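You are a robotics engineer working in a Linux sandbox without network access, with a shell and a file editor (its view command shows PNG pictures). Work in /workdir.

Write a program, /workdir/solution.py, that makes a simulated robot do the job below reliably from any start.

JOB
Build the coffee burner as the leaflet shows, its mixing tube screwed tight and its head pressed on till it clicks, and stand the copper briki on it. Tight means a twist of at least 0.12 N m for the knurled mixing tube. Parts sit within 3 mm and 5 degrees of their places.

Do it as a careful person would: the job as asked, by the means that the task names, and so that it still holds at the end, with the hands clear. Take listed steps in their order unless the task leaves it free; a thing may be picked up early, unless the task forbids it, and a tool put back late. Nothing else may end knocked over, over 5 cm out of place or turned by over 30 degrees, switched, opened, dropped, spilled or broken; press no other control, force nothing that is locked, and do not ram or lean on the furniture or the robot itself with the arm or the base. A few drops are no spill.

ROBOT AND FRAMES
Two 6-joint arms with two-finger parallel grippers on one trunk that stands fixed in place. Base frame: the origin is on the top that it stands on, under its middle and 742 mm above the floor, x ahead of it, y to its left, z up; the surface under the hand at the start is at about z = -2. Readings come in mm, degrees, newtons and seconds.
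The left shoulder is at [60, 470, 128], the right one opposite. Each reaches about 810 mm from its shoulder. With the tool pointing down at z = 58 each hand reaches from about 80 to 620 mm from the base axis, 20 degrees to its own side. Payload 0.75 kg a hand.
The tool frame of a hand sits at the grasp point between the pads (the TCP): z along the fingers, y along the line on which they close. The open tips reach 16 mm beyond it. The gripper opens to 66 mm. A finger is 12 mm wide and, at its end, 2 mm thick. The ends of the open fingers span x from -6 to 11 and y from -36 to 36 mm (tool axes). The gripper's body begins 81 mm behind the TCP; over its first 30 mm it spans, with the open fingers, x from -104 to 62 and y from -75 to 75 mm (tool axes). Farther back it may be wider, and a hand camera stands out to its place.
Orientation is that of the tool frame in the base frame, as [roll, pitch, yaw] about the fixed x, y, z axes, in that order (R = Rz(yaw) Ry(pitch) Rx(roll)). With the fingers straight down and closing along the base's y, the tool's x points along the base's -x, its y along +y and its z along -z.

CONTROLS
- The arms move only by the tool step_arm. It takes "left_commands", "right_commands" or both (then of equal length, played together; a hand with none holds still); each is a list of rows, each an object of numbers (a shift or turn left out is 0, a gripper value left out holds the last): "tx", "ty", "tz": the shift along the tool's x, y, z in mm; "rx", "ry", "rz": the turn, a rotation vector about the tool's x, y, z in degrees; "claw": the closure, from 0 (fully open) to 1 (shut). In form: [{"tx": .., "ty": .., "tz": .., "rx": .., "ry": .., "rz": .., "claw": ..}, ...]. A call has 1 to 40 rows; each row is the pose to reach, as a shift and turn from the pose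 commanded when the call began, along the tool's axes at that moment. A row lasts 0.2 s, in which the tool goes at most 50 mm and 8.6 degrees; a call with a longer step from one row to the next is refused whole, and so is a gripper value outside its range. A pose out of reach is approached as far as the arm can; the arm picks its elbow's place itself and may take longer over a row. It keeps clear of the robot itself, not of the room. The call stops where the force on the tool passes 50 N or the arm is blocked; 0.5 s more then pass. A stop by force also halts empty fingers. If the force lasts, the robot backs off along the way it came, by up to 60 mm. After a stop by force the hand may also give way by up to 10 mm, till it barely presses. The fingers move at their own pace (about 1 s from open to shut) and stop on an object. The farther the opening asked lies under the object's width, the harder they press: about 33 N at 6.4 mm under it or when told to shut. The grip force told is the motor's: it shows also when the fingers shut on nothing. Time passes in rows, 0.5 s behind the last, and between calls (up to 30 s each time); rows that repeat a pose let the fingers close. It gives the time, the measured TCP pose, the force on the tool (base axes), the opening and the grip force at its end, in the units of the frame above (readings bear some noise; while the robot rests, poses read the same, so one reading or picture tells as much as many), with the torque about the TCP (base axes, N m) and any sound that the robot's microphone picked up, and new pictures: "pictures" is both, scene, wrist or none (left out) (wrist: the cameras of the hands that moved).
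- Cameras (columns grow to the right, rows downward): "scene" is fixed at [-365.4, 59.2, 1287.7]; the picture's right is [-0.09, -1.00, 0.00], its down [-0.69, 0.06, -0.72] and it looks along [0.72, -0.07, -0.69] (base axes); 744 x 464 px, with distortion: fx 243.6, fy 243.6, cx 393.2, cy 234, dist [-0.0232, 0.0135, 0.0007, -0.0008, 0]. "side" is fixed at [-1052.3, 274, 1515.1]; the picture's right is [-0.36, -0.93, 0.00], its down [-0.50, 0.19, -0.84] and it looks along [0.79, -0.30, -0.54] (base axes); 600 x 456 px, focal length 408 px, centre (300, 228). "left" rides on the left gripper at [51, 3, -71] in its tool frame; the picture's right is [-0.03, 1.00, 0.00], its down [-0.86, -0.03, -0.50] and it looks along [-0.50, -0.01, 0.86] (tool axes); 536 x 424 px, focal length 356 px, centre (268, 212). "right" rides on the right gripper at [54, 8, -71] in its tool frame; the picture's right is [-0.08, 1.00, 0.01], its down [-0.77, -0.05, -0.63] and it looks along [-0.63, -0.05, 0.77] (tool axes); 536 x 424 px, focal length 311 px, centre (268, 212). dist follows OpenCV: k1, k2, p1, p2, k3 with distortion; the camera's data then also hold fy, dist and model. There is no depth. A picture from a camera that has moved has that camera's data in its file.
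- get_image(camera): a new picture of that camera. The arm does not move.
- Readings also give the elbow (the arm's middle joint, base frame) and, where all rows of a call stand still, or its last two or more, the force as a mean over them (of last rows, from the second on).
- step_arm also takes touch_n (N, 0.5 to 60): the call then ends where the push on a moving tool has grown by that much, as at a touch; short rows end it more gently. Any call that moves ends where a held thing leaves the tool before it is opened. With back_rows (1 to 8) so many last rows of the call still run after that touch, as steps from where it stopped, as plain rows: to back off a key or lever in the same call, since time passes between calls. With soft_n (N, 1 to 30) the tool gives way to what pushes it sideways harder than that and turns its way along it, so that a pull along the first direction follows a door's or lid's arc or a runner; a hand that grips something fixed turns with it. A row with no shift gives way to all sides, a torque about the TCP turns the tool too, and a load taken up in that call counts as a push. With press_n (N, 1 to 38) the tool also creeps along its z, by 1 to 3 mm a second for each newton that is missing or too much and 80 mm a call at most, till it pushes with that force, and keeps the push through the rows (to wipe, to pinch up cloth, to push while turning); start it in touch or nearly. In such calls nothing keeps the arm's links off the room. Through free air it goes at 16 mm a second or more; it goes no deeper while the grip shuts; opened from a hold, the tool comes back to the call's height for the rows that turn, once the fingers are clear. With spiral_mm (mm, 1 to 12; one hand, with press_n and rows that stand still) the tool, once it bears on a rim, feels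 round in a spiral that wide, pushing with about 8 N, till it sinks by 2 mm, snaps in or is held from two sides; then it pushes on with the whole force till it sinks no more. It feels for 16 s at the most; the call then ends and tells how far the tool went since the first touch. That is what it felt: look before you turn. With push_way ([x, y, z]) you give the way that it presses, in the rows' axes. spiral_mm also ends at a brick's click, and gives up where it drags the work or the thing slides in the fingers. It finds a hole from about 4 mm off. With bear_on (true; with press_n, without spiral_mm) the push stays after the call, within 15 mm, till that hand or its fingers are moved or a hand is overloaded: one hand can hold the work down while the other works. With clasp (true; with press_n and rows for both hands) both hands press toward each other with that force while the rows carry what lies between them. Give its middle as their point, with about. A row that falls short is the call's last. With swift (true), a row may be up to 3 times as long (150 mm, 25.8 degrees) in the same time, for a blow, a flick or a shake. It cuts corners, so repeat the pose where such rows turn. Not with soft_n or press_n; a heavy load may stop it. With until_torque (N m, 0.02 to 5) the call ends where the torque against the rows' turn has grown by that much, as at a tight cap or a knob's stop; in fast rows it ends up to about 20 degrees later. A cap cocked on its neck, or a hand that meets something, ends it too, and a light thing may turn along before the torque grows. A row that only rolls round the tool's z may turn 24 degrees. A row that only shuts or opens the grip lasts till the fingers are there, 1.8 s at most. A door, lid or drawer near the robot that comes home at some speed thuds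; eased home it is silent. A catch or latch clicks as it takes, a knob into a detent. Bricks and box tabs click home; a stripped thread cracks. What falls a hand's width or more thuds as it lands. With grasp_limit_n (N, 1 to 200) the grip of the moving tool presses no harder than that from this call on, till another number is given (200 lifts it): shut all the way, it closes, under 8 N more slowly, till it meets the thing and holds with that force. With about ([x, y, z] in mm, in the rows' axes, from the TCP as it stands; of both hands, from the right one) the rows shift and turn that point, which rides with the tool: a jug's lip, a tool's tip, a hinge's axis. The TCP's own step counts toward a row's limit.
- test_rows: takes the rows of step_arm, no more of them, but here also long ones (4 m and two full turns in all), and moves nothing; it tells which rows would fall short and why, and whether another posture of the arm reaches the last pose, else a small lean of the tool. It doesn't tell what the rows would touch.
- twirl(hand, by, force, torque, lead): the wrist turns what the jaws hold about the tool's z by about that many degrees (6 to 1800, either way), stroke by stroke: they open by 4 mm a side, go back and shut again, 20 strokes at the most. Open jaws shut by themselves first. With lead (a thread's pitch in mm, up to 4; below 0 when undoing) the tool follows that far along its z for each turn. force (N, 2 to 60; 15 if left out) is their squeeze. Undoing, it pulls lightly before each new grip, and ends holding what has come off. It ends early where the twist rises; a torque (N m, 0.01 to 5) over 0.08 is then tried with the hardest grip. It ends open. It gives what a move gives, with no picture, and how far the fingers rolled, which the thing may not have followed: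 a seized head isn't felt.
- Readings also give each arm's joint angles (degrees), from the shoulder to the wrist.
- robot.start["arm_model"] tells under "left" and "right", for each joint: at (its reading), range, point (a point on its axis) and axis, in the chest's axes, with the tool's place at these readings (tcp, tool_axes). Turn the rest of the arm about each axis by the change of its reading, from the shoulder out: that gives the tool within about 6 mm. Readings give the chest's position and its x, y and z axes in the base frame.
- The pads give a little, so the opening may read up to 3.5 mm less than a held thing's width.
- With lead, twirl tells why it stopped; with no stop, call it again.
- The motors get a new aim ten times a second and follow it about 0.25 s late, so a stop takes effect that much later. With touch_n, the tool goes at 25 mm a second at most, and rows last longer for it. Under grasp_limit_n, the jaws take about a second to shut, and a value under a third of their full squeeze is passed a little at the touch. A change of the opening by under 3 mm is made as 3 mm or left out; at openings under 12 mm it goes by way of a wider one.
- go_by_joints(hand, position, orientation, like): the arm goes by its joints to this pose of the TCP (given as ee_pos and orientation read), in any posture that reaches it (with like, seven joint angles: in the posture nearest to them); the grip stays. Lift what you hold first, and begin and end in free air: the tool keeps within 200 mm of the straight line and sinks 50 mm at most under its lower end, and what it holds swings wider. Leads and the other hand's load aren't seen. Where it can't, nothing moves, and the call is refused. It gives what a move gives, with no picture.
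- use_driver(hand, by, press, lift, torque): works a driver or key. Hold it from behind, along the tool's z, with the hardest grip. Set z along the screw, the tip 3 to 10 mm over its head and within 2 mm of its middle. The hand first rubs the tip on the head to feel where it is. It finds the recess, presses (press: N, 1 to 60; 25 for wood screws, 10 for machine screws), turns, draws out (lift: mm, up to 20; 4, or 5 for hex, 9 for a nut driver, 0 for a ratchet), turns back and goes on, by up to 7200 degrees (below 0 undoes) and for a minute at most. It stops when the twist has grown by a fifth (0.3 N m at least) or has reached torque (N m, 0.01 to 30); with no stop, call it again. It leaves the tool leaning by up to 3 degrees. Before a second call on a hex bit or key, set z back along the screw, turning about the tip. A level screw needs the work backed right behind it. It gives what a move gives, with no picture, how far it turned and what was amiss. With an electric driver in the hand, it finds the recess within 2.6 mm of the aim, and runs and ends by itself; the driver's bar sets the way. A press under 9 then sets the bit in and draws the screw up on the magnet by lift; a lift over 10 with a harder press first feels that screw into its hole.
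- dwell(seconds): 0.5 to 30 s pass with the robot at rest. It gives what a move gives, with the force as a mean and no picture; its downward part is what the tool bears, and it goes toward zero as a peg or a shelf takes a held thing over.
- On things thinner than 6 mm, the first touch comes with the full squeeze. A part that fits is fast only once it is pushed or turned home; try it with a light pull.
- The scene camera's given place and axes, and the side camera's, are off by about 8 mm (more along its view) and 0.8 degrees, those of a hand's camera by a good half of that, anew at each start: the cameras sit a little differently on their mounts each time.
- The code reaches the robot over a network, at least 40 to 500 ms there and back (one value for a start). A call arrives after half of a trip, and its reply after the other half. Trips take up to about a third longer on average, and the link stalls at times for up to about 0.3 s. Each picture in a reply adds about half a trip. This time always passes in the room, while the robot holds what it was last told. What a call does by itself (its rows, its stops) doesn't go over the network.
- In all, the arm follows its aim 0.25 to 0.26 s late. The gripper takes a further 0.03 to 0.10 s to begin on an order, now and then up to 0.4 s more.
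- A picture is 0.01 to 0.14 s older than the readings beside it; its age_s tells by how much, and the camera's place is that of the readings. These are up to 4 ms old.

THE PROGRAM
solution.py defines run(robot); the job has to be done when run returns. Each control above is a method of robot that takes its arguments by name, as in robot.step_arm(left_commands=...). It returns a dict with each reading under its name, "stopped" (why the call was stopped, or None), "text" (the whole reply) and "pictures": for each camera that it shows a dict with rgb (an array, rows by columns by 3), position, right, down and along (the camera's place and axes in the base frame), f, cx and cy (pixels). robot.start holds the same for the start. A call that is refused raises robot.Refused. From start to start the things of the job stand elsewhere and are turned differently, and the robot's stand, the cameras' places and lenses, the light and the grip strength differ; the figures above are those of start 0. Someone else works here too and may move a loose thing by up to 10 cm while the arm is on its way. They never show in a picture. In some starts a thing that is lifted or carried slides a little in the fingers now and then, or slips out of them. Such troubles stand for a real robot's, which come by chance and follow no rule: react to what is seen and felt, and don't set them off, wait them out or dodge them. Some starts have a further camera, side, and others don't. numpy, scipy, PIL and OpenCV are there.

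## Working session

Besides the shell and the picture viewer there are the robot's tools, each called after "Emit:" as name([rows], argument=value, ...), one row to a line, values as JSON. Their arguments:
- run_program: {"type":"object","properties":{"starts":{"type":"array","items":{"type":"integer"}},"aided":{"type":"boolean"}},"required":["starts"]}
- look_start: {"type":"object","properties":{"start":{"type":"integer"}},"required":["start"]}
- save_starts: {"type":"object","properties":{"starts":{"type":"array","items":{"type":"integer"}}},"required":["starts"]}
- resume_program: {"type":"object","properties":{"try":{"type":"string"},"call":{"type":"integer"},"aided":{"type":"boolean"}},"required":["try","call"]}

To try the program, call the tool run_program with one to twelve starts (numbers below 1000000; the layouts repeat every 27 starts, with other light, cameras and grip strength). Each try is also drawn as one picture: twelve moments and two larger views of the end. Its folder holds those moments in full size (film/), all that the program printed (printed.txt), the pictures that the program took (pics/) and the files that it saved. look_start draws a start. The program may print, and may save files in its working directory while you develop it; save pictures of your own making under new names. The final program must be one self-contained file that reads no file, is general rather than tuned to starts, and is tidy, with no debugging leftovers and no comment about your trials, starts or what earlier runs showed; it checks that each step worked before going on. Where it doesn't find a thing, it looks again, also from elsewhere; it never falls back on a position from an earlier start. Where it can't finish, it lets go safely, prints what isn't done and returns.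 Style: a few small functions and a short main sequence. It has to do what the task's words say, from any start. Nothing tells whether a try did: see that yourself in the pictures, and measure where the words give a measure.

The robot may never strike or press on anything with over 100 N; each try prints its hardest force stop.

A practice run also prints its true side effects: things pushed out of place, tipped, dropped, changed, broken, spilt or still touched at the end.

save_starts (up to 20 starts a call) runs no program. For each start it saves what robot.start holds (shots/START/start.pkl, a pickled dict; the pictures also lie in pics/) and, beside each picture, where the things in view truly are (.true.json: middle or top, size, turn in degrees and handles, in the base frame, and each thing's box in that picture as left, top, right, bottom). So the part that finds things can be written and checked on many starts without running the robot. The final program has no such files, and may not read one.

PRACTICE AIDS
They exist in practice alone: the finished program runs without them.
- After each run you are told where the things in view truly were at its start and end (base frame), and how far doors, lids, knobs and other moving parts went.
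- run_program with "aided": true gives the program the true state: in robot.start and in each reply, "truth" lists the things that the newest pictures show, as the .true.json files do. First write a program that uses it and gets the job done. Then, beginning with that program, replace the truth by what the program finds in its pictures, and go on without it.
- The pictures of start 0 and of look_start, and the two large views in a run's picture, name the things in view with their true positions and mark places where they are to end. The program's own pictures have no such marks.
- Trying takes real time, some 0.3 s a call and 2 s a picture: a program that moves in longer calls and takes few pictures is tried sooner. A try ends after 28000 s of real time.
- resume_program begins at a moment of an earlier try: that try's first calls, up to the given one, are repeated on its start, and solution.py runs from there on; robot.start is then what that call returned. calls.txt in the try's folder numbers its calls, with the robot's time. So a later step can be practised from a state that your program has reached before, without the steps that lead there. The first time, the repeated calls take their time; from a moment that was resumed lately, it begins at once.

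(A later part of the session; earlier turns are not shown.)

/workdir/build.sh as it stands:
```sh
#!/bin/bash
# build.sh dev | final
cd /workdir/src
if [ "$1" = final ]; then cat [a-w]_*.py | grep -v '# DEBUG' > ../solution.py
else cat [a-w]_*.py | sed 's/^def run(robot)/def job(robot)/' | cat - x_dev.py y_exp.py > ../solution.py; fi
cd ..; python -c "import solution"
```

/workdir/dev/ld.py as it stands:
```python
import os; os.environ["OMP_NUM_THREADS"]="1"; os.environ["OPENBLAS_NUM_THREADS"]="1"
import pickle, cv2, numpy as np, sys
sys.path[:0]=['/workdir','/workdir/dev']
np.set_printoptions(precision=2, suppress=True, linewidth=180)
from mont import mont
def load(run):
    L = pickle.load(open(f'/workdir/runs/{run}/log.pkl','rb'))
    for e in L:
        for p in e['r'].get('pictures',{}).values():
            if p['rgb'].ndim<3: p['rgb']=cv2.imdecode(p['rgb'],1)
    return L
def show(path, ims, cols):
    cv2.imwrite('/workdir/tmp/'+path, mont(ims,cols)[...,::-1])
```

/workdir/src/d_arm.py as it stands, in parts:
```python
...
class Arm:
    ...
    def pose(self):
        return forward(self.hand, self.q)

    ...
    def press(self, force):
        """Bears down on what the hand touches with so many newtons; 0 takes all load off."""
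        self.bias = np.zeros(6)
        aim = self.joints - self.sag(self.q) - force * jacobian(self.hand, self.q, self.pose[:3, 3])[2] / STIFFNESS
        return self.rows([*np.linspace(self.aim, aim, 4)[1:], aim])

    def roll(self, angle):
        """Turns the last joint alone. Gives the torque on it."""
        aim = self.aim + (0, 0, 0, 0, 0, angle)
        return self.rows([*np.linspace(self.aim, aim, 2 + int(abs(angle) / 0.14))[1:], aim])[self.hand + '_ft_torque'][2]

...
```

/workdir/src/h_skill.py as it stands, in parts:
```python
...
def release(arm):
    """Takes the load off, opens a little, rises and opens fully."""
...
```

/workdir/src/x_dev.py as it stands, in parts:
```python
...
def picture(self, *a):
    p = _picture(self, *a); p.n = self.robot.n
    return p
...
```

```bash
cd /workdir && cat > dev/tr.py <<'E'
"""tr.py run a b names...: truth along the calls"""
import sys; sys.path.insert(0,'/workdir/dev')
import pickle,numpy as np
L=pickle.load(open(f'/workdir/runs/{sys.argv[1]}/log.pkl','rb'))
for e in L:
    if int(sys.argv[2])<=e['n']<=int(sys.argv[3]):
        r=e['r']; h='left' if 'left' in str(list(e['kw'].items())[:1]) else 'right'
        print(e['n'],e['name'][:4],r.get(h+'_joint angles',[0])[-1],r.get(h+'_ee_pos'),r.get(h+'_force'),r.get(h+'_ft_torque',[0]*3)[2],r.get(h+'_gripper_width'),[(t['centre'],t['yaw'],t['tilt'],*[(k,v) for k,v in t.items() if k not in('name','centre','yaw','tilt','size','foot_top_z','box')]) for t in r.get('truth',[]) if any(k in t['name'] for k in sys.argv[4:])])
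E
python dev/tr.py 016_start1 232 299 tube body | cut -c1-200; python dev/tr.py 016_start21 284 325 tube body | cut -c1-200
```

```text
232 step -148.8 [138.0, -0.5, 107.8] [-0.7, 0.0, -0.9] -0.09 35.8 [([143.0, -5.0, 50.0], 96.0, 0), ([143.0, -5.0, 105.0], 158.0, 0)]
233 step -149.2 [136.8, 0.3, 108.1] [0.6, 4.8, -0.6] -0.11 35.8 [([143.0, -5.0, 50.0], 96.0, 0), ([143.0, -5.0, 105.0], 158.0, 0)]
234 step -149.2 [137.1, -0.3, 107.9] [1.2, 5.5, -0.7] 0.01 19.6 [([143.0, -5.0, 50.0], 96.0, 0), ([143.0, -5.0, 105.0], 158.0, 0)]
235 step -149.3 [137.1, -0.2, 107.7] [0.0, -1.6, 17.7] 0.0 19.7 [([143.0, -5.0, 50.0], 96.0, 0), ([143.0, -5.0, 105.0], 158.0, 0)]
236 step -139.9 [137.0, -0.1, 107.7] [0.2, 1.4, 19.1] 0.12 19.6 [([143.0, -5.0, 50.0], 96.0, 0), ([143.0, -5.0, 105.0], 148.0, 0)]
237 step -130.1 [137.0, -0.2, 107.4] [-0.7, -2.1, 16.0] 0.15 19.7 [([143.0, -5.0, 50.0], 96.0, 0), ([143.0, -5.0, 105.0], 139.0, 0)]
238 step -129.0 [137.0, -0.2, 107.4] [-0.5, 0.0, 17.2] 0.16 19.6 [([143.0, -5.0, 50.0], 96.0, 0), ([143.0, -5.0, 105.0], 138.0, 0)]
239 step -127.9 [137.0, -0.2, 107.4] [-0.5, -0.8, 17.5] 0.14 19.6 [([143.0, -5.0, 50.0], 96.0, 0), ([143.0, -5.0, 105.0], 137.0, 0)]
240 step -127.9 [137.0, -0.2, 107.4] [0.1, -0.7, 18.5] 0.06 19.6 [([143.0, -5.0, 50.0], 96.0, 0), ([143.0, -5.0, 105.0], 137.0, 0)]
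241 step -127.3 [137.0, -0.1, 107.4] [-1.1, 0.7, 19.7] 0.13 19.6 [([143.0, -5.0, 50.0], 96.0, 0), ([143.0, -5.0, 105.0], 136.0, 0)]
242 step -126.8 [137.0, -0.1, 107.3] [0.9, -0.5, 18.4] 0.11 19.6 [([143.0, -5.0, 50.0], 96.0, 0), ([143.0, -5.0, 105.0], 136.0, 0)]
243 step -125.5 [137.0, -0.1, 107.3] [-0.5, -0.4, 17.9] 0.13 19.6 [([143.0, -5.0, 50.0], 96.0, 0), ([143.0, -5.0, 105.0], 134.0, 0)]
244 step -124.9 [137.0, -0.1, 107.3] [-0.4, 0.0, 18.0] 0.11 19.6 [([143.0, -5.0, 50.0], 96.0, 0), ([143.0, -5.0, 105.0], 134.0, 0)]
245 step -123.8 [137.0, -0.1, 107.3] [-0.6, 0.0, 16.6] 0.14 19.6 [([143.0, -5.0, 50.0], 96.0, 0), ([143.0, -5.0, 105.0], 133.0, 0)]
246 step -123.2 [137.0, -0.1, 107.3] [-0.1, -0.1, 18.8] 0.14 19.6 [([143.0, -5.0, 50.0], 96.0, 0), ([143.0, -5.0, 105.0], 132.0, 0)]
247 step -123.1 [137.0, 0.0, 101.2] [1.3, 3.8, 21.9] 0.02 19.2 [([143.0, -5.0, 50.0], 96.0, 0), ([143.0, -5.0, 105.0], 133.0, 0)]
248 step -122.9 [137.0, 0.0, 101.2] [0.0, 5.4, 23.1] 0.17 19.2 [([143.0, -5.0, 50.0], 96.0, 0), ([143.0, -5.0, 105.0], 133.0, 0)]
249 step -121.8 [137.0, 0.0, 101.2] [1.2, 3.5, 22.5] 0.15 19.2 [([143.0, -5.0, 50.0], 96.0, 0), ([143.0, -5.0, 105.0], 131.0, 0)]
250 step -121.3 [137.0, 0.0, 101.2] [1.6, 3.9, 21.8] 0.16 19.2 [([143.0, -5.0, 50.0], 96.0, 0), ([143.0, -5.0, 105.0], 131.0, 0)]
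251 step -120.4 [137.0, 0.0, 101.2] [0.2, 3.4, 21.5] 0.22 19.2 [([143.0, -5.0, 50.0], 96.0, 0), ([143.0, -5.0, 105.0], 130.0, 0)]
252 step -119.6 [137.0, 0.0, 101.2] [0.6, 3.6, 22.7] 0.23 19.2 [([143.0, -5.0, 50.0], 96.0, 0), ([143.0, -5.0, 105.0], 129.0, 0)]
253 step -118.7 [137.0, 0.0, 101.2] [-0.3, -1.7, 19.3] 0.27 19.2 [([143.0, -5.0, 50.0], 96.0, 0), ([143.0, -5.0, 105.0], 128.0, 0)]
254 step -118.7 [136.9, 0.1, 101.1] [-0.1, -0.1, 35.2] 0.03 19.2 [([143.0, -5.0, 50.0], 96.0, 0), ([143.0, -5.0, 105.0], 128.0, 0)]
255 step -118.6 [136.9, 0.1, 101.1] [-0.3, 1.0, 35.4] 0.47 19.2 [([143.0, -5.0, 50.0], 96.0, 0), ([143.0, -5.0, 105.0], 128.0, 0)]
256 step -118.0 [136.9, 0.1, 101.1] [-0.4, 1.3, 36.1] 0.52 19.2 [([143.0, -5.0, 50.0], 96.0, 0), ([143.0, -5.0, 105.0], 128.0, 0)]
257 step -117.2 [136.9, 0.1, 101.1] [0.5, 0.7, 37.7] 0.56 19.2 [([143.0, -5.0, 50.0], 96.0, 0), ([143.0, -5.0, 105.0], 127.0, 0)]
258 step -116.5 [136.9, 0.1, 101.1] [1.1, 1.6, 36.4] 0.55 19.2 [([143.0, -5.0, 50.0], 96.0, 0), ([143.0, -5.0, 105.0], 126.0, 0)]
259 step -115.9 [136.8, 0.2, 101.1] [1.2, 0.4, 37.6] 0.6 19.2 [([143.0, -5.0, 50.0], 96.0, 0), ([143.0, -5.0, 105.0], 126.0, 0)]
260 step -114.8 [136.8, 0.2, 101.1] [0.6, 1.8, 36.2] 0.63 19.2 [([143.0, -5.0, 50.0], 96.0, 0), ([143.0, -5.0, 105.0], 125.0, 0)]
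261 step -114.7 [137.0, 0.0, 101.3] [-0.3, 0.0, 4.5] 0.03 19.2 [([143.0, -5.0, 50.0], 96.0, 0), ([143.0, -5.0, 105.0], 124.0, 0)]
262 step -114.7 [136.8, 0.3, 101.4] [-1.0, 0.2, 0.6] -0.04 28.2 [([143.0, -5.0, 50.0], 96.0, 0), ([143.0, -5.0, 105.0], 124.0, 0)]
263 step -114.7 [136.4, -0.7, 137.4] [0.3, -0.1, -3.3] 0.06 28.2 [([143.0, -5.0, 50.0], 96.0, 0), ([143.0, -5.0, 105.0], 124.0, 0)]
264 step -114.7 [136.6, -0.3, 138.6] [0.1, 0.2, -2.6] 0.01 66.0 [([143.0, -5.0, 50.0], 96.0, 0), ([143.0, -5.0, 105.0], 124.0, 0)]
265 get_ 0 None None 0 None [([143.0, -5.0, 50.0], 96.0, 0), ([143.0, -5.0, 105.0], 124.0, 0)]
266 step -46.1 [295.7, -311.3, 301.3] [4.8, 2.9, 3.4] 0.1 66.0 [([143.0, -5.0, 50.0], 96.0, 0), ([143.0, -5.0, 105.0], 124.0, 0)]
267 step 1.0 [232.4, -467.1, 322.2] [2.7, -0.4, 4.6] 0.07 66.0 [([143.0, -5.0, 50.0], 96.0, 0), ([143.0, -5.0, 105.0], 124.0, 0)]
268 step -20.8 [-31.7, 192.7, 130.5] [-1.0, -0.3, 3.2] 0.08 65.6 [([143.0, -5.0, 50.0], 96.0, 0), ([143.0, -5.0, 105.0], 124.0, 0)]
269 step -28.8 [0.1, 140.4, 61.8] [0.3, 4.9, 0.1] -0.06 65.6 [([143.0, -5.0, 50.0], 96.0, 0), ([143.0, -5.0, 105.0], 124.0, 0)]
270 get_ 0 None None 0 None [([143.0, -5.0, 50.0], 96.0, 0), ([143.0, -5.0, 105.0], 124.0, 0)]
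271 step -28.9 [-0.9, 139.8, 62.1] [0.2, 5.5, -0.6] 0.05 56.6 [([143.0, -5.0, 50.0], 96.0, 0), ([143.0, -5.0, 105.0], 124.0, 0)]
272 step -28.5 [-5.2, 142.5, 35.4] [1.1, -0.3, 2.1] -0.07 56.6 [([143.0, -5.0, 50.0], 96.0, 0), ([143.0, -5.0, 105.0], 124.0, 0)]
273 step -28.2 [-3.5, 142.8, 20.1] [0.1, -1.3, 2.6] -0.01 56.6 [([143.0, -5.0, 50.0], 96.0, 0), ([143.0, -5.0, 105.0], 124.0, 0)]
274 step -28.2 [-4.2, 142.5, 15.9] [0.1, -1.4, 2.8] 0.02 56.6 [([143.0, -5.0, 50.0], 96.0, 0), ([143.0, -5.0, 105.0], 124.0, 0)]
275 step -28.6 [-4.6, 142.6, 15.5] [0.3, -2.0, 3.6] -0.04 39.2 [([143.0, -5.0, 50.0], 96.0, 0), ([143.0, -5.0, 105.0], 124.0, 0)]
276 step -28.6 [-5.6, 142.7, 59.6] [0.3, -0.1, -4.2] -0.07 39.2 [([143.0, -5.0, 50.0], 96.0, 0), ([143.0, -5.0, 105.0], 124.0, 0)]
277 step 5.0 [71.4, 80.9, 259.1] [-0.2, 5.8, -3.4] -0.08 39.2 [([143.0, -5.0, 50.0], 96.0, 0), ([143.0, -5.0, 105.0], 124.0, 0)]
278 step -2.6 [140.8, -9.8, 169.0] [-1.1, 3.4, -1.7] 0.06 39.2 [([143.0, -5.0, 50.0], 96.0, 0), ([143.0, -5.0, 105.0], 124.0, 0)]
279 get_ 0 None None 0 None [([143.0, -5.0, 50.0], 96.0, 0), ([143.0, -5.0, 105.0], 124.0, 0)]
280 step -2.6 [140.0, -7.2, 147.6] [-0.8, -0.8, 2.7] -0.06 39.2 [([143.0, -5.0, 50.0], 96.0, 0), ([143.0, -5.0, 105.0], 124.0, 0)]
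281 step -2.6 [139.9, -7.7, 146.5] [-0.7, 4.7, -0.8] 0.01 39.2 [([143.0, -5.0, 50.0], 96.0, 0), ([143.0, -5.0, 105.0], 124.0, 0)]
282 step -2.6 [139.9, -7.7, 146.5] [0.0, 1.8, 0.5] -0.02 39.2 [([143.0, -5.0, 50.0], 96.0, 0), ([143.0, -5.0, 105.0], 124.0, 0)]
283 step -2.5 [139.8, -6.9, 145.7] [-0.5, 4.8, -0.9] -0.02 39.2 [([143.0, -5.0, 50.0], 96.0, 0), ([143.0, -5.0, 105.0], 124.0, 0)]
284 step -2.6 [138.8, -6.8, 145.5] [-0.6, 2.2, -2.3] 0.05 39.2 [([143.0, -5.0, 50.0], 96.0, 0), ([143.0, -5.0, 105.0], 124.0, 0)]
285 step -2.6 [138.6, -7.3, 145.5] [-0.5, 2.4, -1.9] 0.05 39.2 [([143.0, -5.0, 50.0], 96.0, 0), ([143.0, -5.0, 105.0], 124.0, 0)]
286 step -2.5 [139.2, -6.7, 145.4] [-0.9, 5.5, -1.9] -0.01 39.2 [([143.0, -5.0, 50.0], 96.0, 0), ([143.0, -5.0, 105.0], 124.0, 0)]
287 step -2.6 [139.5, -7.5, 141.9] [-0.1, 3.9, 7.1] -0.02 39.2 [([143.0, -5.0, 50.0], 96.0, 0), ([143.0, -5.0, 105.0], 124.0, 0)]
288 step -2.6 [139.5, -7.6, 141.9] [0.7, -1.8, 8.1] 0.01 39.2 [([143.0, -5.0, 50.0], 96.0, 0), ([143.0, -5.0, 105.0], 124.0, 0)]
289 step -2.6 [139.5, -7.6, 140.5] [-0.3, -2.5, 14.9] 0.0 39.2 [([143.0, -5.0, 50.0], 96.0, 0), ([143.0, -5.0, 105.0], 124.0, 0)]
290 step -2.6 [139.4, -7.2, 135.0] [-1.0, 2.5, 16.3] 0.02 39.2 [([143.0, -5.0, 50.0], 96.0, 0), ([143.0, -5.0, 105.0], 124.0, 0)]
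291 step -2.6 [138.9, -3.6, 110.0] [0.3, -4.2, 10.6] -0.01 32.9 [([143.0, -4.0, 50.0], 96.0, 0), ([143.0, -4.0, 105.0], 138.0, 0)]
292 step -2.6 [138.9, -3.6, 110.0] [-1.3, 8.0, 4.6] 0.0 32.9 [([143.0, -4.0, 50.0], 96.0, 0), ([143.0, -4.0, 105.0], 138.0, 0)]
293 step -2.6 [138.9, -3.6, 110.1] [-0.7, 0.3, 2.4] 0.02 32.9 [([143.0, -4.0, 50.0], 96.0, 0), ([143.0, -4.0, 105.0], 138.0, 0)]
294 step -2.6 [138.6, -3.7, 110.1] [-1.5, 1.4, -0.1] 0.03 41.9 [([143.0, -4.0, 50.0], 96.0, 0), ([143.0, -4.0, 105.0], 138.0, 0)]
295 step -2.6 [138.7, -3.4, 146.4] [-0.3, -1.0, -2.6] -0.05 41.9 [([143.0, -4.0, 50.0], 96.0, 0), ([143.0, -4.0, 105.0], 138.0, 0)]
296 step -2.6 [139.1, -3.9, 147.6] [0.0, -3.7, -1.3] 0.0 65.9 [([143.0, -4.0, 50.0], 96.0, 0), ([143.0, -4.0, 105.0], 138.0, 0)]
297 get_ 0 None None 0 None [([143.0, -4.0, 50.0], 96.0, 0), ([143.0, -4.0, 105.0], 138.0, 0)]
298 step -36.3 [319.2, 214.2, 110.2] [1.0, 0.5, 1.9] -0.05 65.9 [([143.0, -4.0, 50.0], 96.0, 0), ([143.0, -4.0, 105.0], 138.0, 0)]
299 step -34.3 [318.2, 198.8, 64.3] [0.1, -0.9, 3.1] -0.09 65.9 [([143.0, -4.0, 50.0], 96.0, 0), ([143.0, -4.0, 105.0], 138.0, 0)]
284 step 146.0 [155.6, 6.1, 107.8] [-0.9, 4.4, -2.1] 0.03 36.1 [([159.0, 9.0, 51.0], -82.0, 0), ([159.0, 9.0, 106.0], -175.0, 0)]
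285 step 146.1 [155.4, 7.1, 108.1] [0.4, 1.7, -0.3] -0.08 36.1 [([159.0, 9.0, 51.0], -82.0, 0), ([159.0, 9.0, 106.0], -175.0, 0)]
286 step 146.1 [155.4, 7.9, 107.8] [-1.1, 0.8, 0.4] 0.0 20.2 [([158.0, 9.0, 51.0], -82.0, 0), ([158.0, 9.0, 106.0], -175.0, 0)]
287 step 146.1 [155.5, 7.9, 107.7] [0.1, 4.2, 17.5] 0.09 20.2 [([158.0, 9.0, 51.0], -82.0, 0), ([158.0, 9.0, 106.0], -175.0, 0)]
288 step 136.7 [155.6, 7.9, 107.7] [0.0, 0.6, 19.5] 0.1 20.2 [([158.0, 9.0, 51.0], -82.0, 0), ([158.0, 9.0, 106.0], 176.0, 0)]
289 step 126.9 [155.7, 7.8, 107.6] [-0.5, -0.6, 20.7] 0.1 20.2 [([158.0, 9.0, 51.0], -82.0, 0), ([158.0, 9.0, 106.0], 166.0, 0)]
290 step 117.2 [155.8, 7.7, 107.6] [0.0, 0.8, 19.7] 0.11 20.2 [([158.0, 9.0, 51.0], -82.0, 0), ([158.0, 9.0, 106.0], 156.0, 0)]
291 step 107.4 [155.8, 7.6, 107.5] [-1.5, 3.6, 18.9] 0.1 20.2 [([158.0, 9.0, 51.0], -82.0, 0), ([158.0, 9.0, 106.0], 146.0, 0)]
292 step 97.8 [155.9, 7.5, 107.5] [0.8, 0.5, 19.1] 0.11 20.2 [([158.0, 9.0, 51.0], -82.0, 0), ([158.0, 9.0, 106.0], 137.0, 0)]
293 step 87.9 [155.9, 7.4, 107.4] [0.2, -2.2, 21.5] 0.08 20.2 [([158.0, 9.0, 51.0], -82.0, 0), ([158.0, 10.0, 106.0], 127.0, 0)]
294 step 78.4 [156.0, 7.2, 107.6] [0.2, -0.9, 18.1] 0.11 20.2 [([158.0, 9.0, 51.0], -82.0, 0), ([158.0, 10.0, 106.0], 117.0, 0)]
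295 step 68.4 [156.0, 7.1, 107.5] [-1.6, 0.1, 18.1] 0.07 20.2 [([158.0, 9.0, 51.0], -82.0, 0), ([158.0, 10.0, 106.0], 107.0, 0)]
296 step 58.8 [155.9, 7.0, 107.5] [-0.3, -2.5, 17.7] 0.1 20.2 [([158.0, 9.0, 51.0], -82.0, 0), ([158.0, 10.0, 106.0], 97.0, 0)]
297 step 48.8 [155.9, 7.0, 107.4] [-0.1, 0.9, 18.5] 0.1 20.2 [([158.0, 10.0, 51.0], -82.0, 0), ([158.0, 10.0, 106.0], 87.0, 0)]
298 step 39.2 [155.8, 6.9, 107.4] [-0.8, -2.3, 17.3] 0.11 20.2 [([158.0, 10.0, 51.0], -82.0, 0), ([158.0, 10.0, 106.0], 78.0, 0)]
299 step 29.7 [155.8, 6.9, 107.3] [-1.0, -1.4, 17.9] 0.14 20.2 [([158.0, 10.0, 51.0], -82.0, 0), ([158.0, 10.0, 105.0], 68.0, 0)]
300 step 28.5 [155.8, 6.9, 107.3] [1.0, -1.9, 17.0] 0.13 20.2 [([158.0, 10.0, 51.0], -82.0, 0), ([158.0, 10.0, 105.0], 67.0, 0)]
301 step 27.2 [155.8, 6.9, 107.3] [0.2, 0.8, 16.6] 0.12 20.2 [([158.0, 10.0, 51.0], -82.0, 0), ([158.0, 10.0, 105.0], 66.0, 0)]
302 step 17.7 [155.7, 6.8, 107.3] [-0.5, -3.7, 17.7] 0.17 20.2 [([158.0, 10.0, 51.0], -82.0, 0), ([158.0, 10.0, 105.0], 56.0, 0)]
303 step 16.3 [155.7, 6.8, 107.3] [0.0, -1.7, 17.2] 0.21 20.2 [([158.0, 10.0, 51.0], -82.0, 0), ([158.0, 10.0, 105.0], 55.0, 0)]
304 step 15.2 [155.7, 6.8, 107.3] [-0.9, -1.9, 18.5] 0.19 20.2 [([158.0, 10.0, 51.0], -82.0, 0), ([158.0, 10.0, 105.0], 54.0, 0)]
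305 step 15.1 [155.7, 6.8, 107.2] [-0.8, 3.8, 17.9] 0.06 20.2 [([158.0, 10.0, 51.0], -82.0, 0), ([158.0, 10.0, 105.0], 54.0, 0)]
306 step 14.3 [155.7, 6.8, 107.2] [-0.8, -1.9, 19.3] 0.21 20.2 [([158.0, 10.0, 51.0], -82.0, 0), ([158.0, 10.0, 105.0], 53.0, 0)]
307 step 13.7 [155.7, 6.8, 107.2] [-0.6, 0.3, 19.0] 0.19 20.2 [([158.0, 10.0, 51.0], -82.0, 0), ([158.0, 10.0, 105.0], 52.0, 0)]
308 step 12.9 [155.7, 6.8, 107.2] [-0.1, 0.7, 19.5] 0.18 20.2 [([158.0, 10.0, 51.0], -82.0, 0), ([158.0, 10.0, 105.0], 52.0, 0)]
309 step 12.1 [155.7, 6.8, 107.2] [-0.8, 2.3, 17.5] 0.22 20.2 [([158.0, 10.0, 51.0], -82.0, 0), ([158.0, 10.0, 105.0], 51.0, 0)]
310 step 11.2 [155.7, 6.8, 107.2] [-0.8, -0.6, 19.0] 0.19 20.2 [([158.0, 10.0, 51.0], -82.0, 0), ([158.0, 10.0, 105.0], 50.0, 0)]
311 step 10.6 [155.7, 6.8, 107.1] [-0.4, -0.9, 18.8] 0.22 20.2 [([158.0, 10.0, 51.0], -82.0, 0), ([158.0, 10.0, 105.0], 49.0, 0)]
312 step 10.6 [155.4, 6.7, 106.8] [1.1, -4.2, 29.7] 0.07 20.2 [([158.0, 10.0, 51.0], -82.0, 0), ([158.0, 10.0, 105.0], 49.0, 0)]
313 step 10.2 [155.4, 6.7, 106.8] [0.0, -2.2, 26.1] 0.17 20.2 [([158.0, 10.0, 51.0], -82.0, 0), ([158.0, 10.0, 105.0], 49.0, 0)]
314 step 9.3 [155.4, 6.7, 106.8] [-0.1, -0.1, 24.3] 0.21 20.2 [([158.0, 10.0, 51.0], -82.0, 0), ([158.0, 10.0, 105.0], 48.0, 0)]
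315 step 9.1 [155.4, 6.7, 106.8] [-1.2, 0.0, 24.5] 0.25 20.2 [([158.0, 10.0, 51.0], -82.0, 0), ([158.0, 10.0, 105.0], 48.0, 0)]
316 step 7.9 [155.4, 6.7, 106.4] [-1.8, 0.3, 24.8] 0.33 20.2 [([158.0, 10.0, 51.0], -82.0, 0), ([158.0, 10.0, 105.0], 48.0, 0)]
317 step 6.9 [155.6, 6.7, 106.1] [0.1, -3.0, 25.8] 0.28 20.2 [([158.0, 10.0, 51.0], -82.0, 0), ([158.0, 10.0, 105.0], 48.0, 0)]
318 step 5.9 [155.5, 6.8, 105.8] [-0.4, -3.0, 26.2] 0.3 20.2 [([158.0, 10.0, 51.0], -82.0, 0), ([158.0, 10.0, 105.0], 48.0, 0)]
319 step 5.9 [155.3, 6.8, 105.9] [-1.0, -0.4, -0.6] 0.04 20.2 [([158.0, 10.0, 51.0], -82.0, 0), ([158.0, 10.0, 105.0], 48.0, 0)]
320 step 5.9 [155.2, 6.6, 105.9] [0.3, -0.4, -0.6] 0.03 29.2 [([158.0, 10.0, 51.0], -82.0, 0), ([158.0, 10.0, 105.0], 48.0, 0)]
321 step 5.9 [155.1, 5.5, 143.0] [1.1, -1.2, -3.5] -0.01 29.2 [([158.0, 10.0, 51.0], -82.0, 0), ([158.0, 10.0, 105.0], 48.0, 0)]
322 step 5.9 [155.0, 5.5, 143.0] [-0.3, -0.3, -4.5] 0.03 66.0 [([158.0, 10.0, 51.0], -82.0, 0), ([158.0, 10.0, 105.0], 48.0, 0)]
323 get_ 0 None None 0 None [([158.0, 10.0, 51.0], -82.0, 0), ([158.0, 10.0, 105.0], 48.0, 0)]
324 step -0.6 [91.8, 253.4, 60.3] [-0.1, -5.1, -0.6] 0.01 66.0 [([158.0, 10.0, 51.0], -82.0, 0), ([158.0, 10.0, 105.0], 48.0, 0)]
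325 get_ 0 None None 0 None [([158.0, 10.0, 51.0], -82.0, 0), ([158.0, 10.0, 105.0], 48.0, 0)]
```

```bash
cd /workdir && cat > src/y_exp.py <<'E'
RESUME = ('016_start21', 296)
MAX_MISHAPS = 5
def experiment(bench):
    arm = bench.arms[0]; R = arm.robot; arm.picture()
    def yaws():
        d = {t['name']: t['yaw'] for t in R.last['truth']}
        return int(d['knurled mixing tube'] - d['burner body'] - 82), int(d['burner body'] + 82)
    for force, step, n in ((3, 3, 18), (7, 1.5, 8), (12, 1.5, 8), (18, 1.5, 8), (0, -1.5, 5), (4, -1.5, 6), (8, -1.5, 6), (12, -1.5, 6), (16, -1.5, 8), (20, -1.5, 14)):
        arm.press(force)
        out = [(arm.roll(np.radians(step)), *yaws()) for _ in range(n)]
        print(force, R.last['left_force'][2], round(arm.pose[2, 3], 1), ' '.join('%.2f/%d/%d' % o for o in out))
    release(arm)
E
./build.sh
```

```text
(no output)
```

Emit:
resume_program(try="016_start21", call=296, aided=true)

```text
start 21: the program ran to its end; ended at 766 s after 102 calls; force stops 0; side effects: gazaki tube was turned back after it was tightened; picture: runs/017_start21/film.png
truly, at the start (base frame, mm): burner body middle [159.0, 9.0, 51.0], turned -82.0 degrees; flame cap middle [260.0, 188.0, 2.0], turned -73.0 degrees; pot rest middle [226.0, -288.0, 34.0], turned -118.0 degrees; pot rest middle [257.0, -304.0, 34.0], turned -118.0 degrees; pot rest middle [288.0, -321.0, 34.0], turned -118.0 degrees; pot rest middle [319.0, -337.0, 34.0], turned -118.0 degrees; copper briki middle [96.0, -149.0, 39.0], turned -164.0 degrees; knurled mixing tube middle [9.0, 80.0, 7.0], turned 156.0 degrees; burner head middle [89.0, 259.0, 4.0], turned 117.0 degrees; cappuccino cup middle [550.0, 586.0, 31.0], turned -49.0 degrees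; pot rest rack middle [266.0, -325.0, 7.0], turned -118.0 degrees; leaflet middle [497.0, 132.0, 134.0], turned -78.0 degrees; wine jug middle [464.0, 876.0, 54.0], turned -34.0 degrees
truly, at the end (base frame, mm): burner body middle [159.0, 10.0, 51.0], turned -103.0 degrees; flame cap middle [260.0, 188.0, 2.0], turned -73.0 degrees; pot rest middle [226.0, -288.0, 34.0], turned -118.0 degrees; pot rest middle [257.0, -304.0, 34.0], turned -118.0 degrees; pot rest middle [288.0, -321.0, 34.0], turned -118.0 degrees; pot rest middle [319.0, -337.0, 34.0], turned -118.0 degrees; copper briki middle [96.0, -149.0, 39.0], turned -164.0 degrees; knurled mixing tube middle [159.0, 10.0, 106.0], turned 73.0 degrees; burner head middle [89.0, 259.0, 4.0], turned 117.0 degrees; pot rest rack middle [266.0, -325.0, 7.0], turned -118.0 degrees; leaflet middle [497.0, 132.0, 134.0], turned -78.0 degrees
3 3.8 107.7 0.11/95/0 0.10/92/0 0.08/89/0 0.11/86/0 0.05/83/0 0.10/80/0 0.10/78/-1 0.11/75/-1 0.11/72/-1 0.17/69/-1 0.13/66/-1 0.14/65/-3 0.12/62/-3 0.20/60/-4 0.11/59/-6 0.15/58/-8 0.21/57/-10 0.22/56/-12
7 8.0 107.5 0.16/56/-13 0.19/54/-13 0.20/53/-13 0.21/52/-13 0.17/51/-14 0.21/49/-14 0.16/49/-15 0.24/48/-15
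12 13.3 107.5 0.28/48/-16 0.24/48/-18 0.30/48/-19 0.26/48/-20 0.27/48/-22 0.23/48/-23 0.32/48/-24 0.29/48/-26
18 17.9 106.9 0.34/48/-27 0.33/48/-28 0.37/48/-29 0.33/48/-30 0.31/48/-31 0.36/48/-33 0.32/48/-34 0.34/48/-35
0 2.6 107.1 -0.16/48/-34 -0.10/48/-33 -0.17/48/-31 -0.08/48/-30 -0.16/49/-29
4 2.7 106.9 -0.18/48/-28 -0.17/48/-26 -0.15/48/-25 -0.21/48/-24 -0.16/49/-23 -0.18/48/-21
8 11.3 106.9 -0.20/49/-21 -0.23/50/-21 -0.18/52/-21 -0.20/53/-21 -0.20/55/-21 -0.20/56/-21
12 14.4 106.8 -0.17/57/-21 -0.19/58/-21 -0.20/60/-21 -0.18/61/-21 -0.18/63/-21 -0.19/64/-21
16 16.5 106.9 -0.13/65/-21 -0.17/66/-21 -0.16/68/-21 -0.17/69/-21 -0.11/70/-21 -0.10/72/-21 -0.13/74/-21 -0.12/75/-21
20 22.5 106.7 -0.08/76/-21 -0.13/77/-21 -0.14/78/-21 -0.11/80/-21 -0.12/81/-21 -0.08/82/-21 -0.11/84/-21 -0.10/85/-21 -0.11/87/-21 -0.09/88/-21 -0.10/90/-21 -0.09/91/-21 -0.07/93/-21 -0.15/94/-21
calls 398 cpu 1
```

```bash
cd /workdir
head -42 runs/016_start8/printed.txt | cut -c1-200; python dev/sh.py 016_start8 90:188 && cp tmp/a.png tmp/b.png; python dev/sh.py 016_start1 420:495
```

```text
cal [[0.2, -0.0, -0.5, -1.3, 0.3, 1.4, 0.2, -0.0, 0.0], [1.4, 0.4, 0.1, -3.6, -0.6, 3.2, -0.0, 0.1, 0.0]] 1.033 [ 282.2 -117.1  -10. ] [4.6 1.4 2.  2.  4.3 1.6 2.4 3.2 2.7 2.1 2.9 2.5 4.1 2.9 1.7 3.5]
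== #92 tube cost 3.9 left lean 49 w 22.7 to [ 282.24 -117.08   87.96]
   #95 look tube 0.64 [ 1.03 -1.07  0.46] [ 0.03 -0.02  0.11]
   grasp error [-0.45 -0.92  0.34  0.15  0.03 -0.05]
   #100 grip 21.3 34.0
   #104 look tube 0.65 [0.11 0.28 0.63] [-0.57 -0.35 -0.07]
   #104 look body 0.68 [-0.72  0.13  0.47] [0.1  0.05 0.22]
   #112 over [ 0.42 -0.42 11.56] [-0.01  0.09 -0.04] [0.8, 0.6, 0.4]
   #113 sunk [ 1.04 -0.58  1.72] [0.52 0.34 0.18] [0.6, 0.4, 3.5]
   #114 down [ 2.09 -1.11  1.62] [0.28 0.29 0.26] [-2.2, 5.7, 5.4]
   #119 look body 0.69 [ 1.06 -0.49 -0.  ] [-0.   -0.01 -1.39]
   #119 look tube 0.51 [ 0.21 -0.56  0.76] [ 3.06  1.19 -0.05]
   seat tube [ 0.58  0.12  0.76 -0.73  3.2  -0.05]
== #119 tighten right 31
   #124 look body 0.85 [ 0.34 -0.14 -0.63] [0.03 0.11 0.23]
   grasp error [ 0.16  0.12  0.74 -0.03  0.05 -0.13]
   #130 grip 21.6 33.1
      tight 18 [0.14, 0.15, 0.13, 0.12, 0.13, 0.12] [0.11, 0.13, 0.1, 0.11, 0.14, 0.16, 0.14, 0.14] [-0.5, -0.1, 17.3]
      tight 26 [0.15, 0.16, 0.15, 0.17, 0.14, 0.15] [0.11, 0.13, 0.1, 0.11, 0.14, 0.16, 0.14, 0.14] [1.6, 1.0, 24.4]
      tight 34 [0.18, 0.19, 0.23, 0.26, 0.32, 0.4] [0.11, 0.13, 0.1, 0.11, 0.14, 0.16, 0.14, 0.14] [0.6, 1.3, 29.0]
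   #175 look body 0.78 [0.27 0.07 0.19] [-0.02  0.03 -0.  ]
   #175 look body 0.78 [-0.02 -0.01  0.  ] [-0.01  0.01  0.  ]
   #175 look tube 0.61 [ 0.   -0.17  0.34] [-4.7  -0.22  0.11]
   seat tube [-0.16  0.02  0.34  0.48  4.68  0.1 ]
== #175 head cost 0.7 right lean 0 w 43.8 to [ 283.6  -117.76  118.16]
   #177 look head 0.7 [-1.4  -2.97  1.  ] [ 0.08  0.01 -0.  ]
   grasp error [ 0.46  0.09  0.78  0.07 -0.04  0.16]
   #184 grip 42.5 32.3
   #187 look head 0.36 [0.78 0.91 0.16] [0.24 0.1  0.08]
Mishap: the head is not seen where it should be
   !! #187 ['taken'] [65.6, 42.5]
   truth {'burner head[284.0, -117.0, 139.0]': (-126.0, 5)}
== #226 head cost inf left lean 0 w 43.8 to [ 283.6  -117.76  118.16]
Mishap: no grasp brings the head to its seat
   !! #226 ['taken'] [65.6, 66.0]
   truth {'burner head[284.0, -117.0, 139.0]': (-126.0, 5)}
== #262 head cost inf left lean 0 w 43.8 to [ 283.6  -117.76  118.16]
Mishap: no grasp brings the head to its seat
   !! #262 ['taken'] [65.6, 66.0]
   truth {'burner head[284.0, -117.0, 139.0]': (-126.0, 5)}
== #298 head cost inf left lean 0 w 43.8 to [ 283.6  -117.76  118.16]
Mishap: no grasp brings the head to its seat
```

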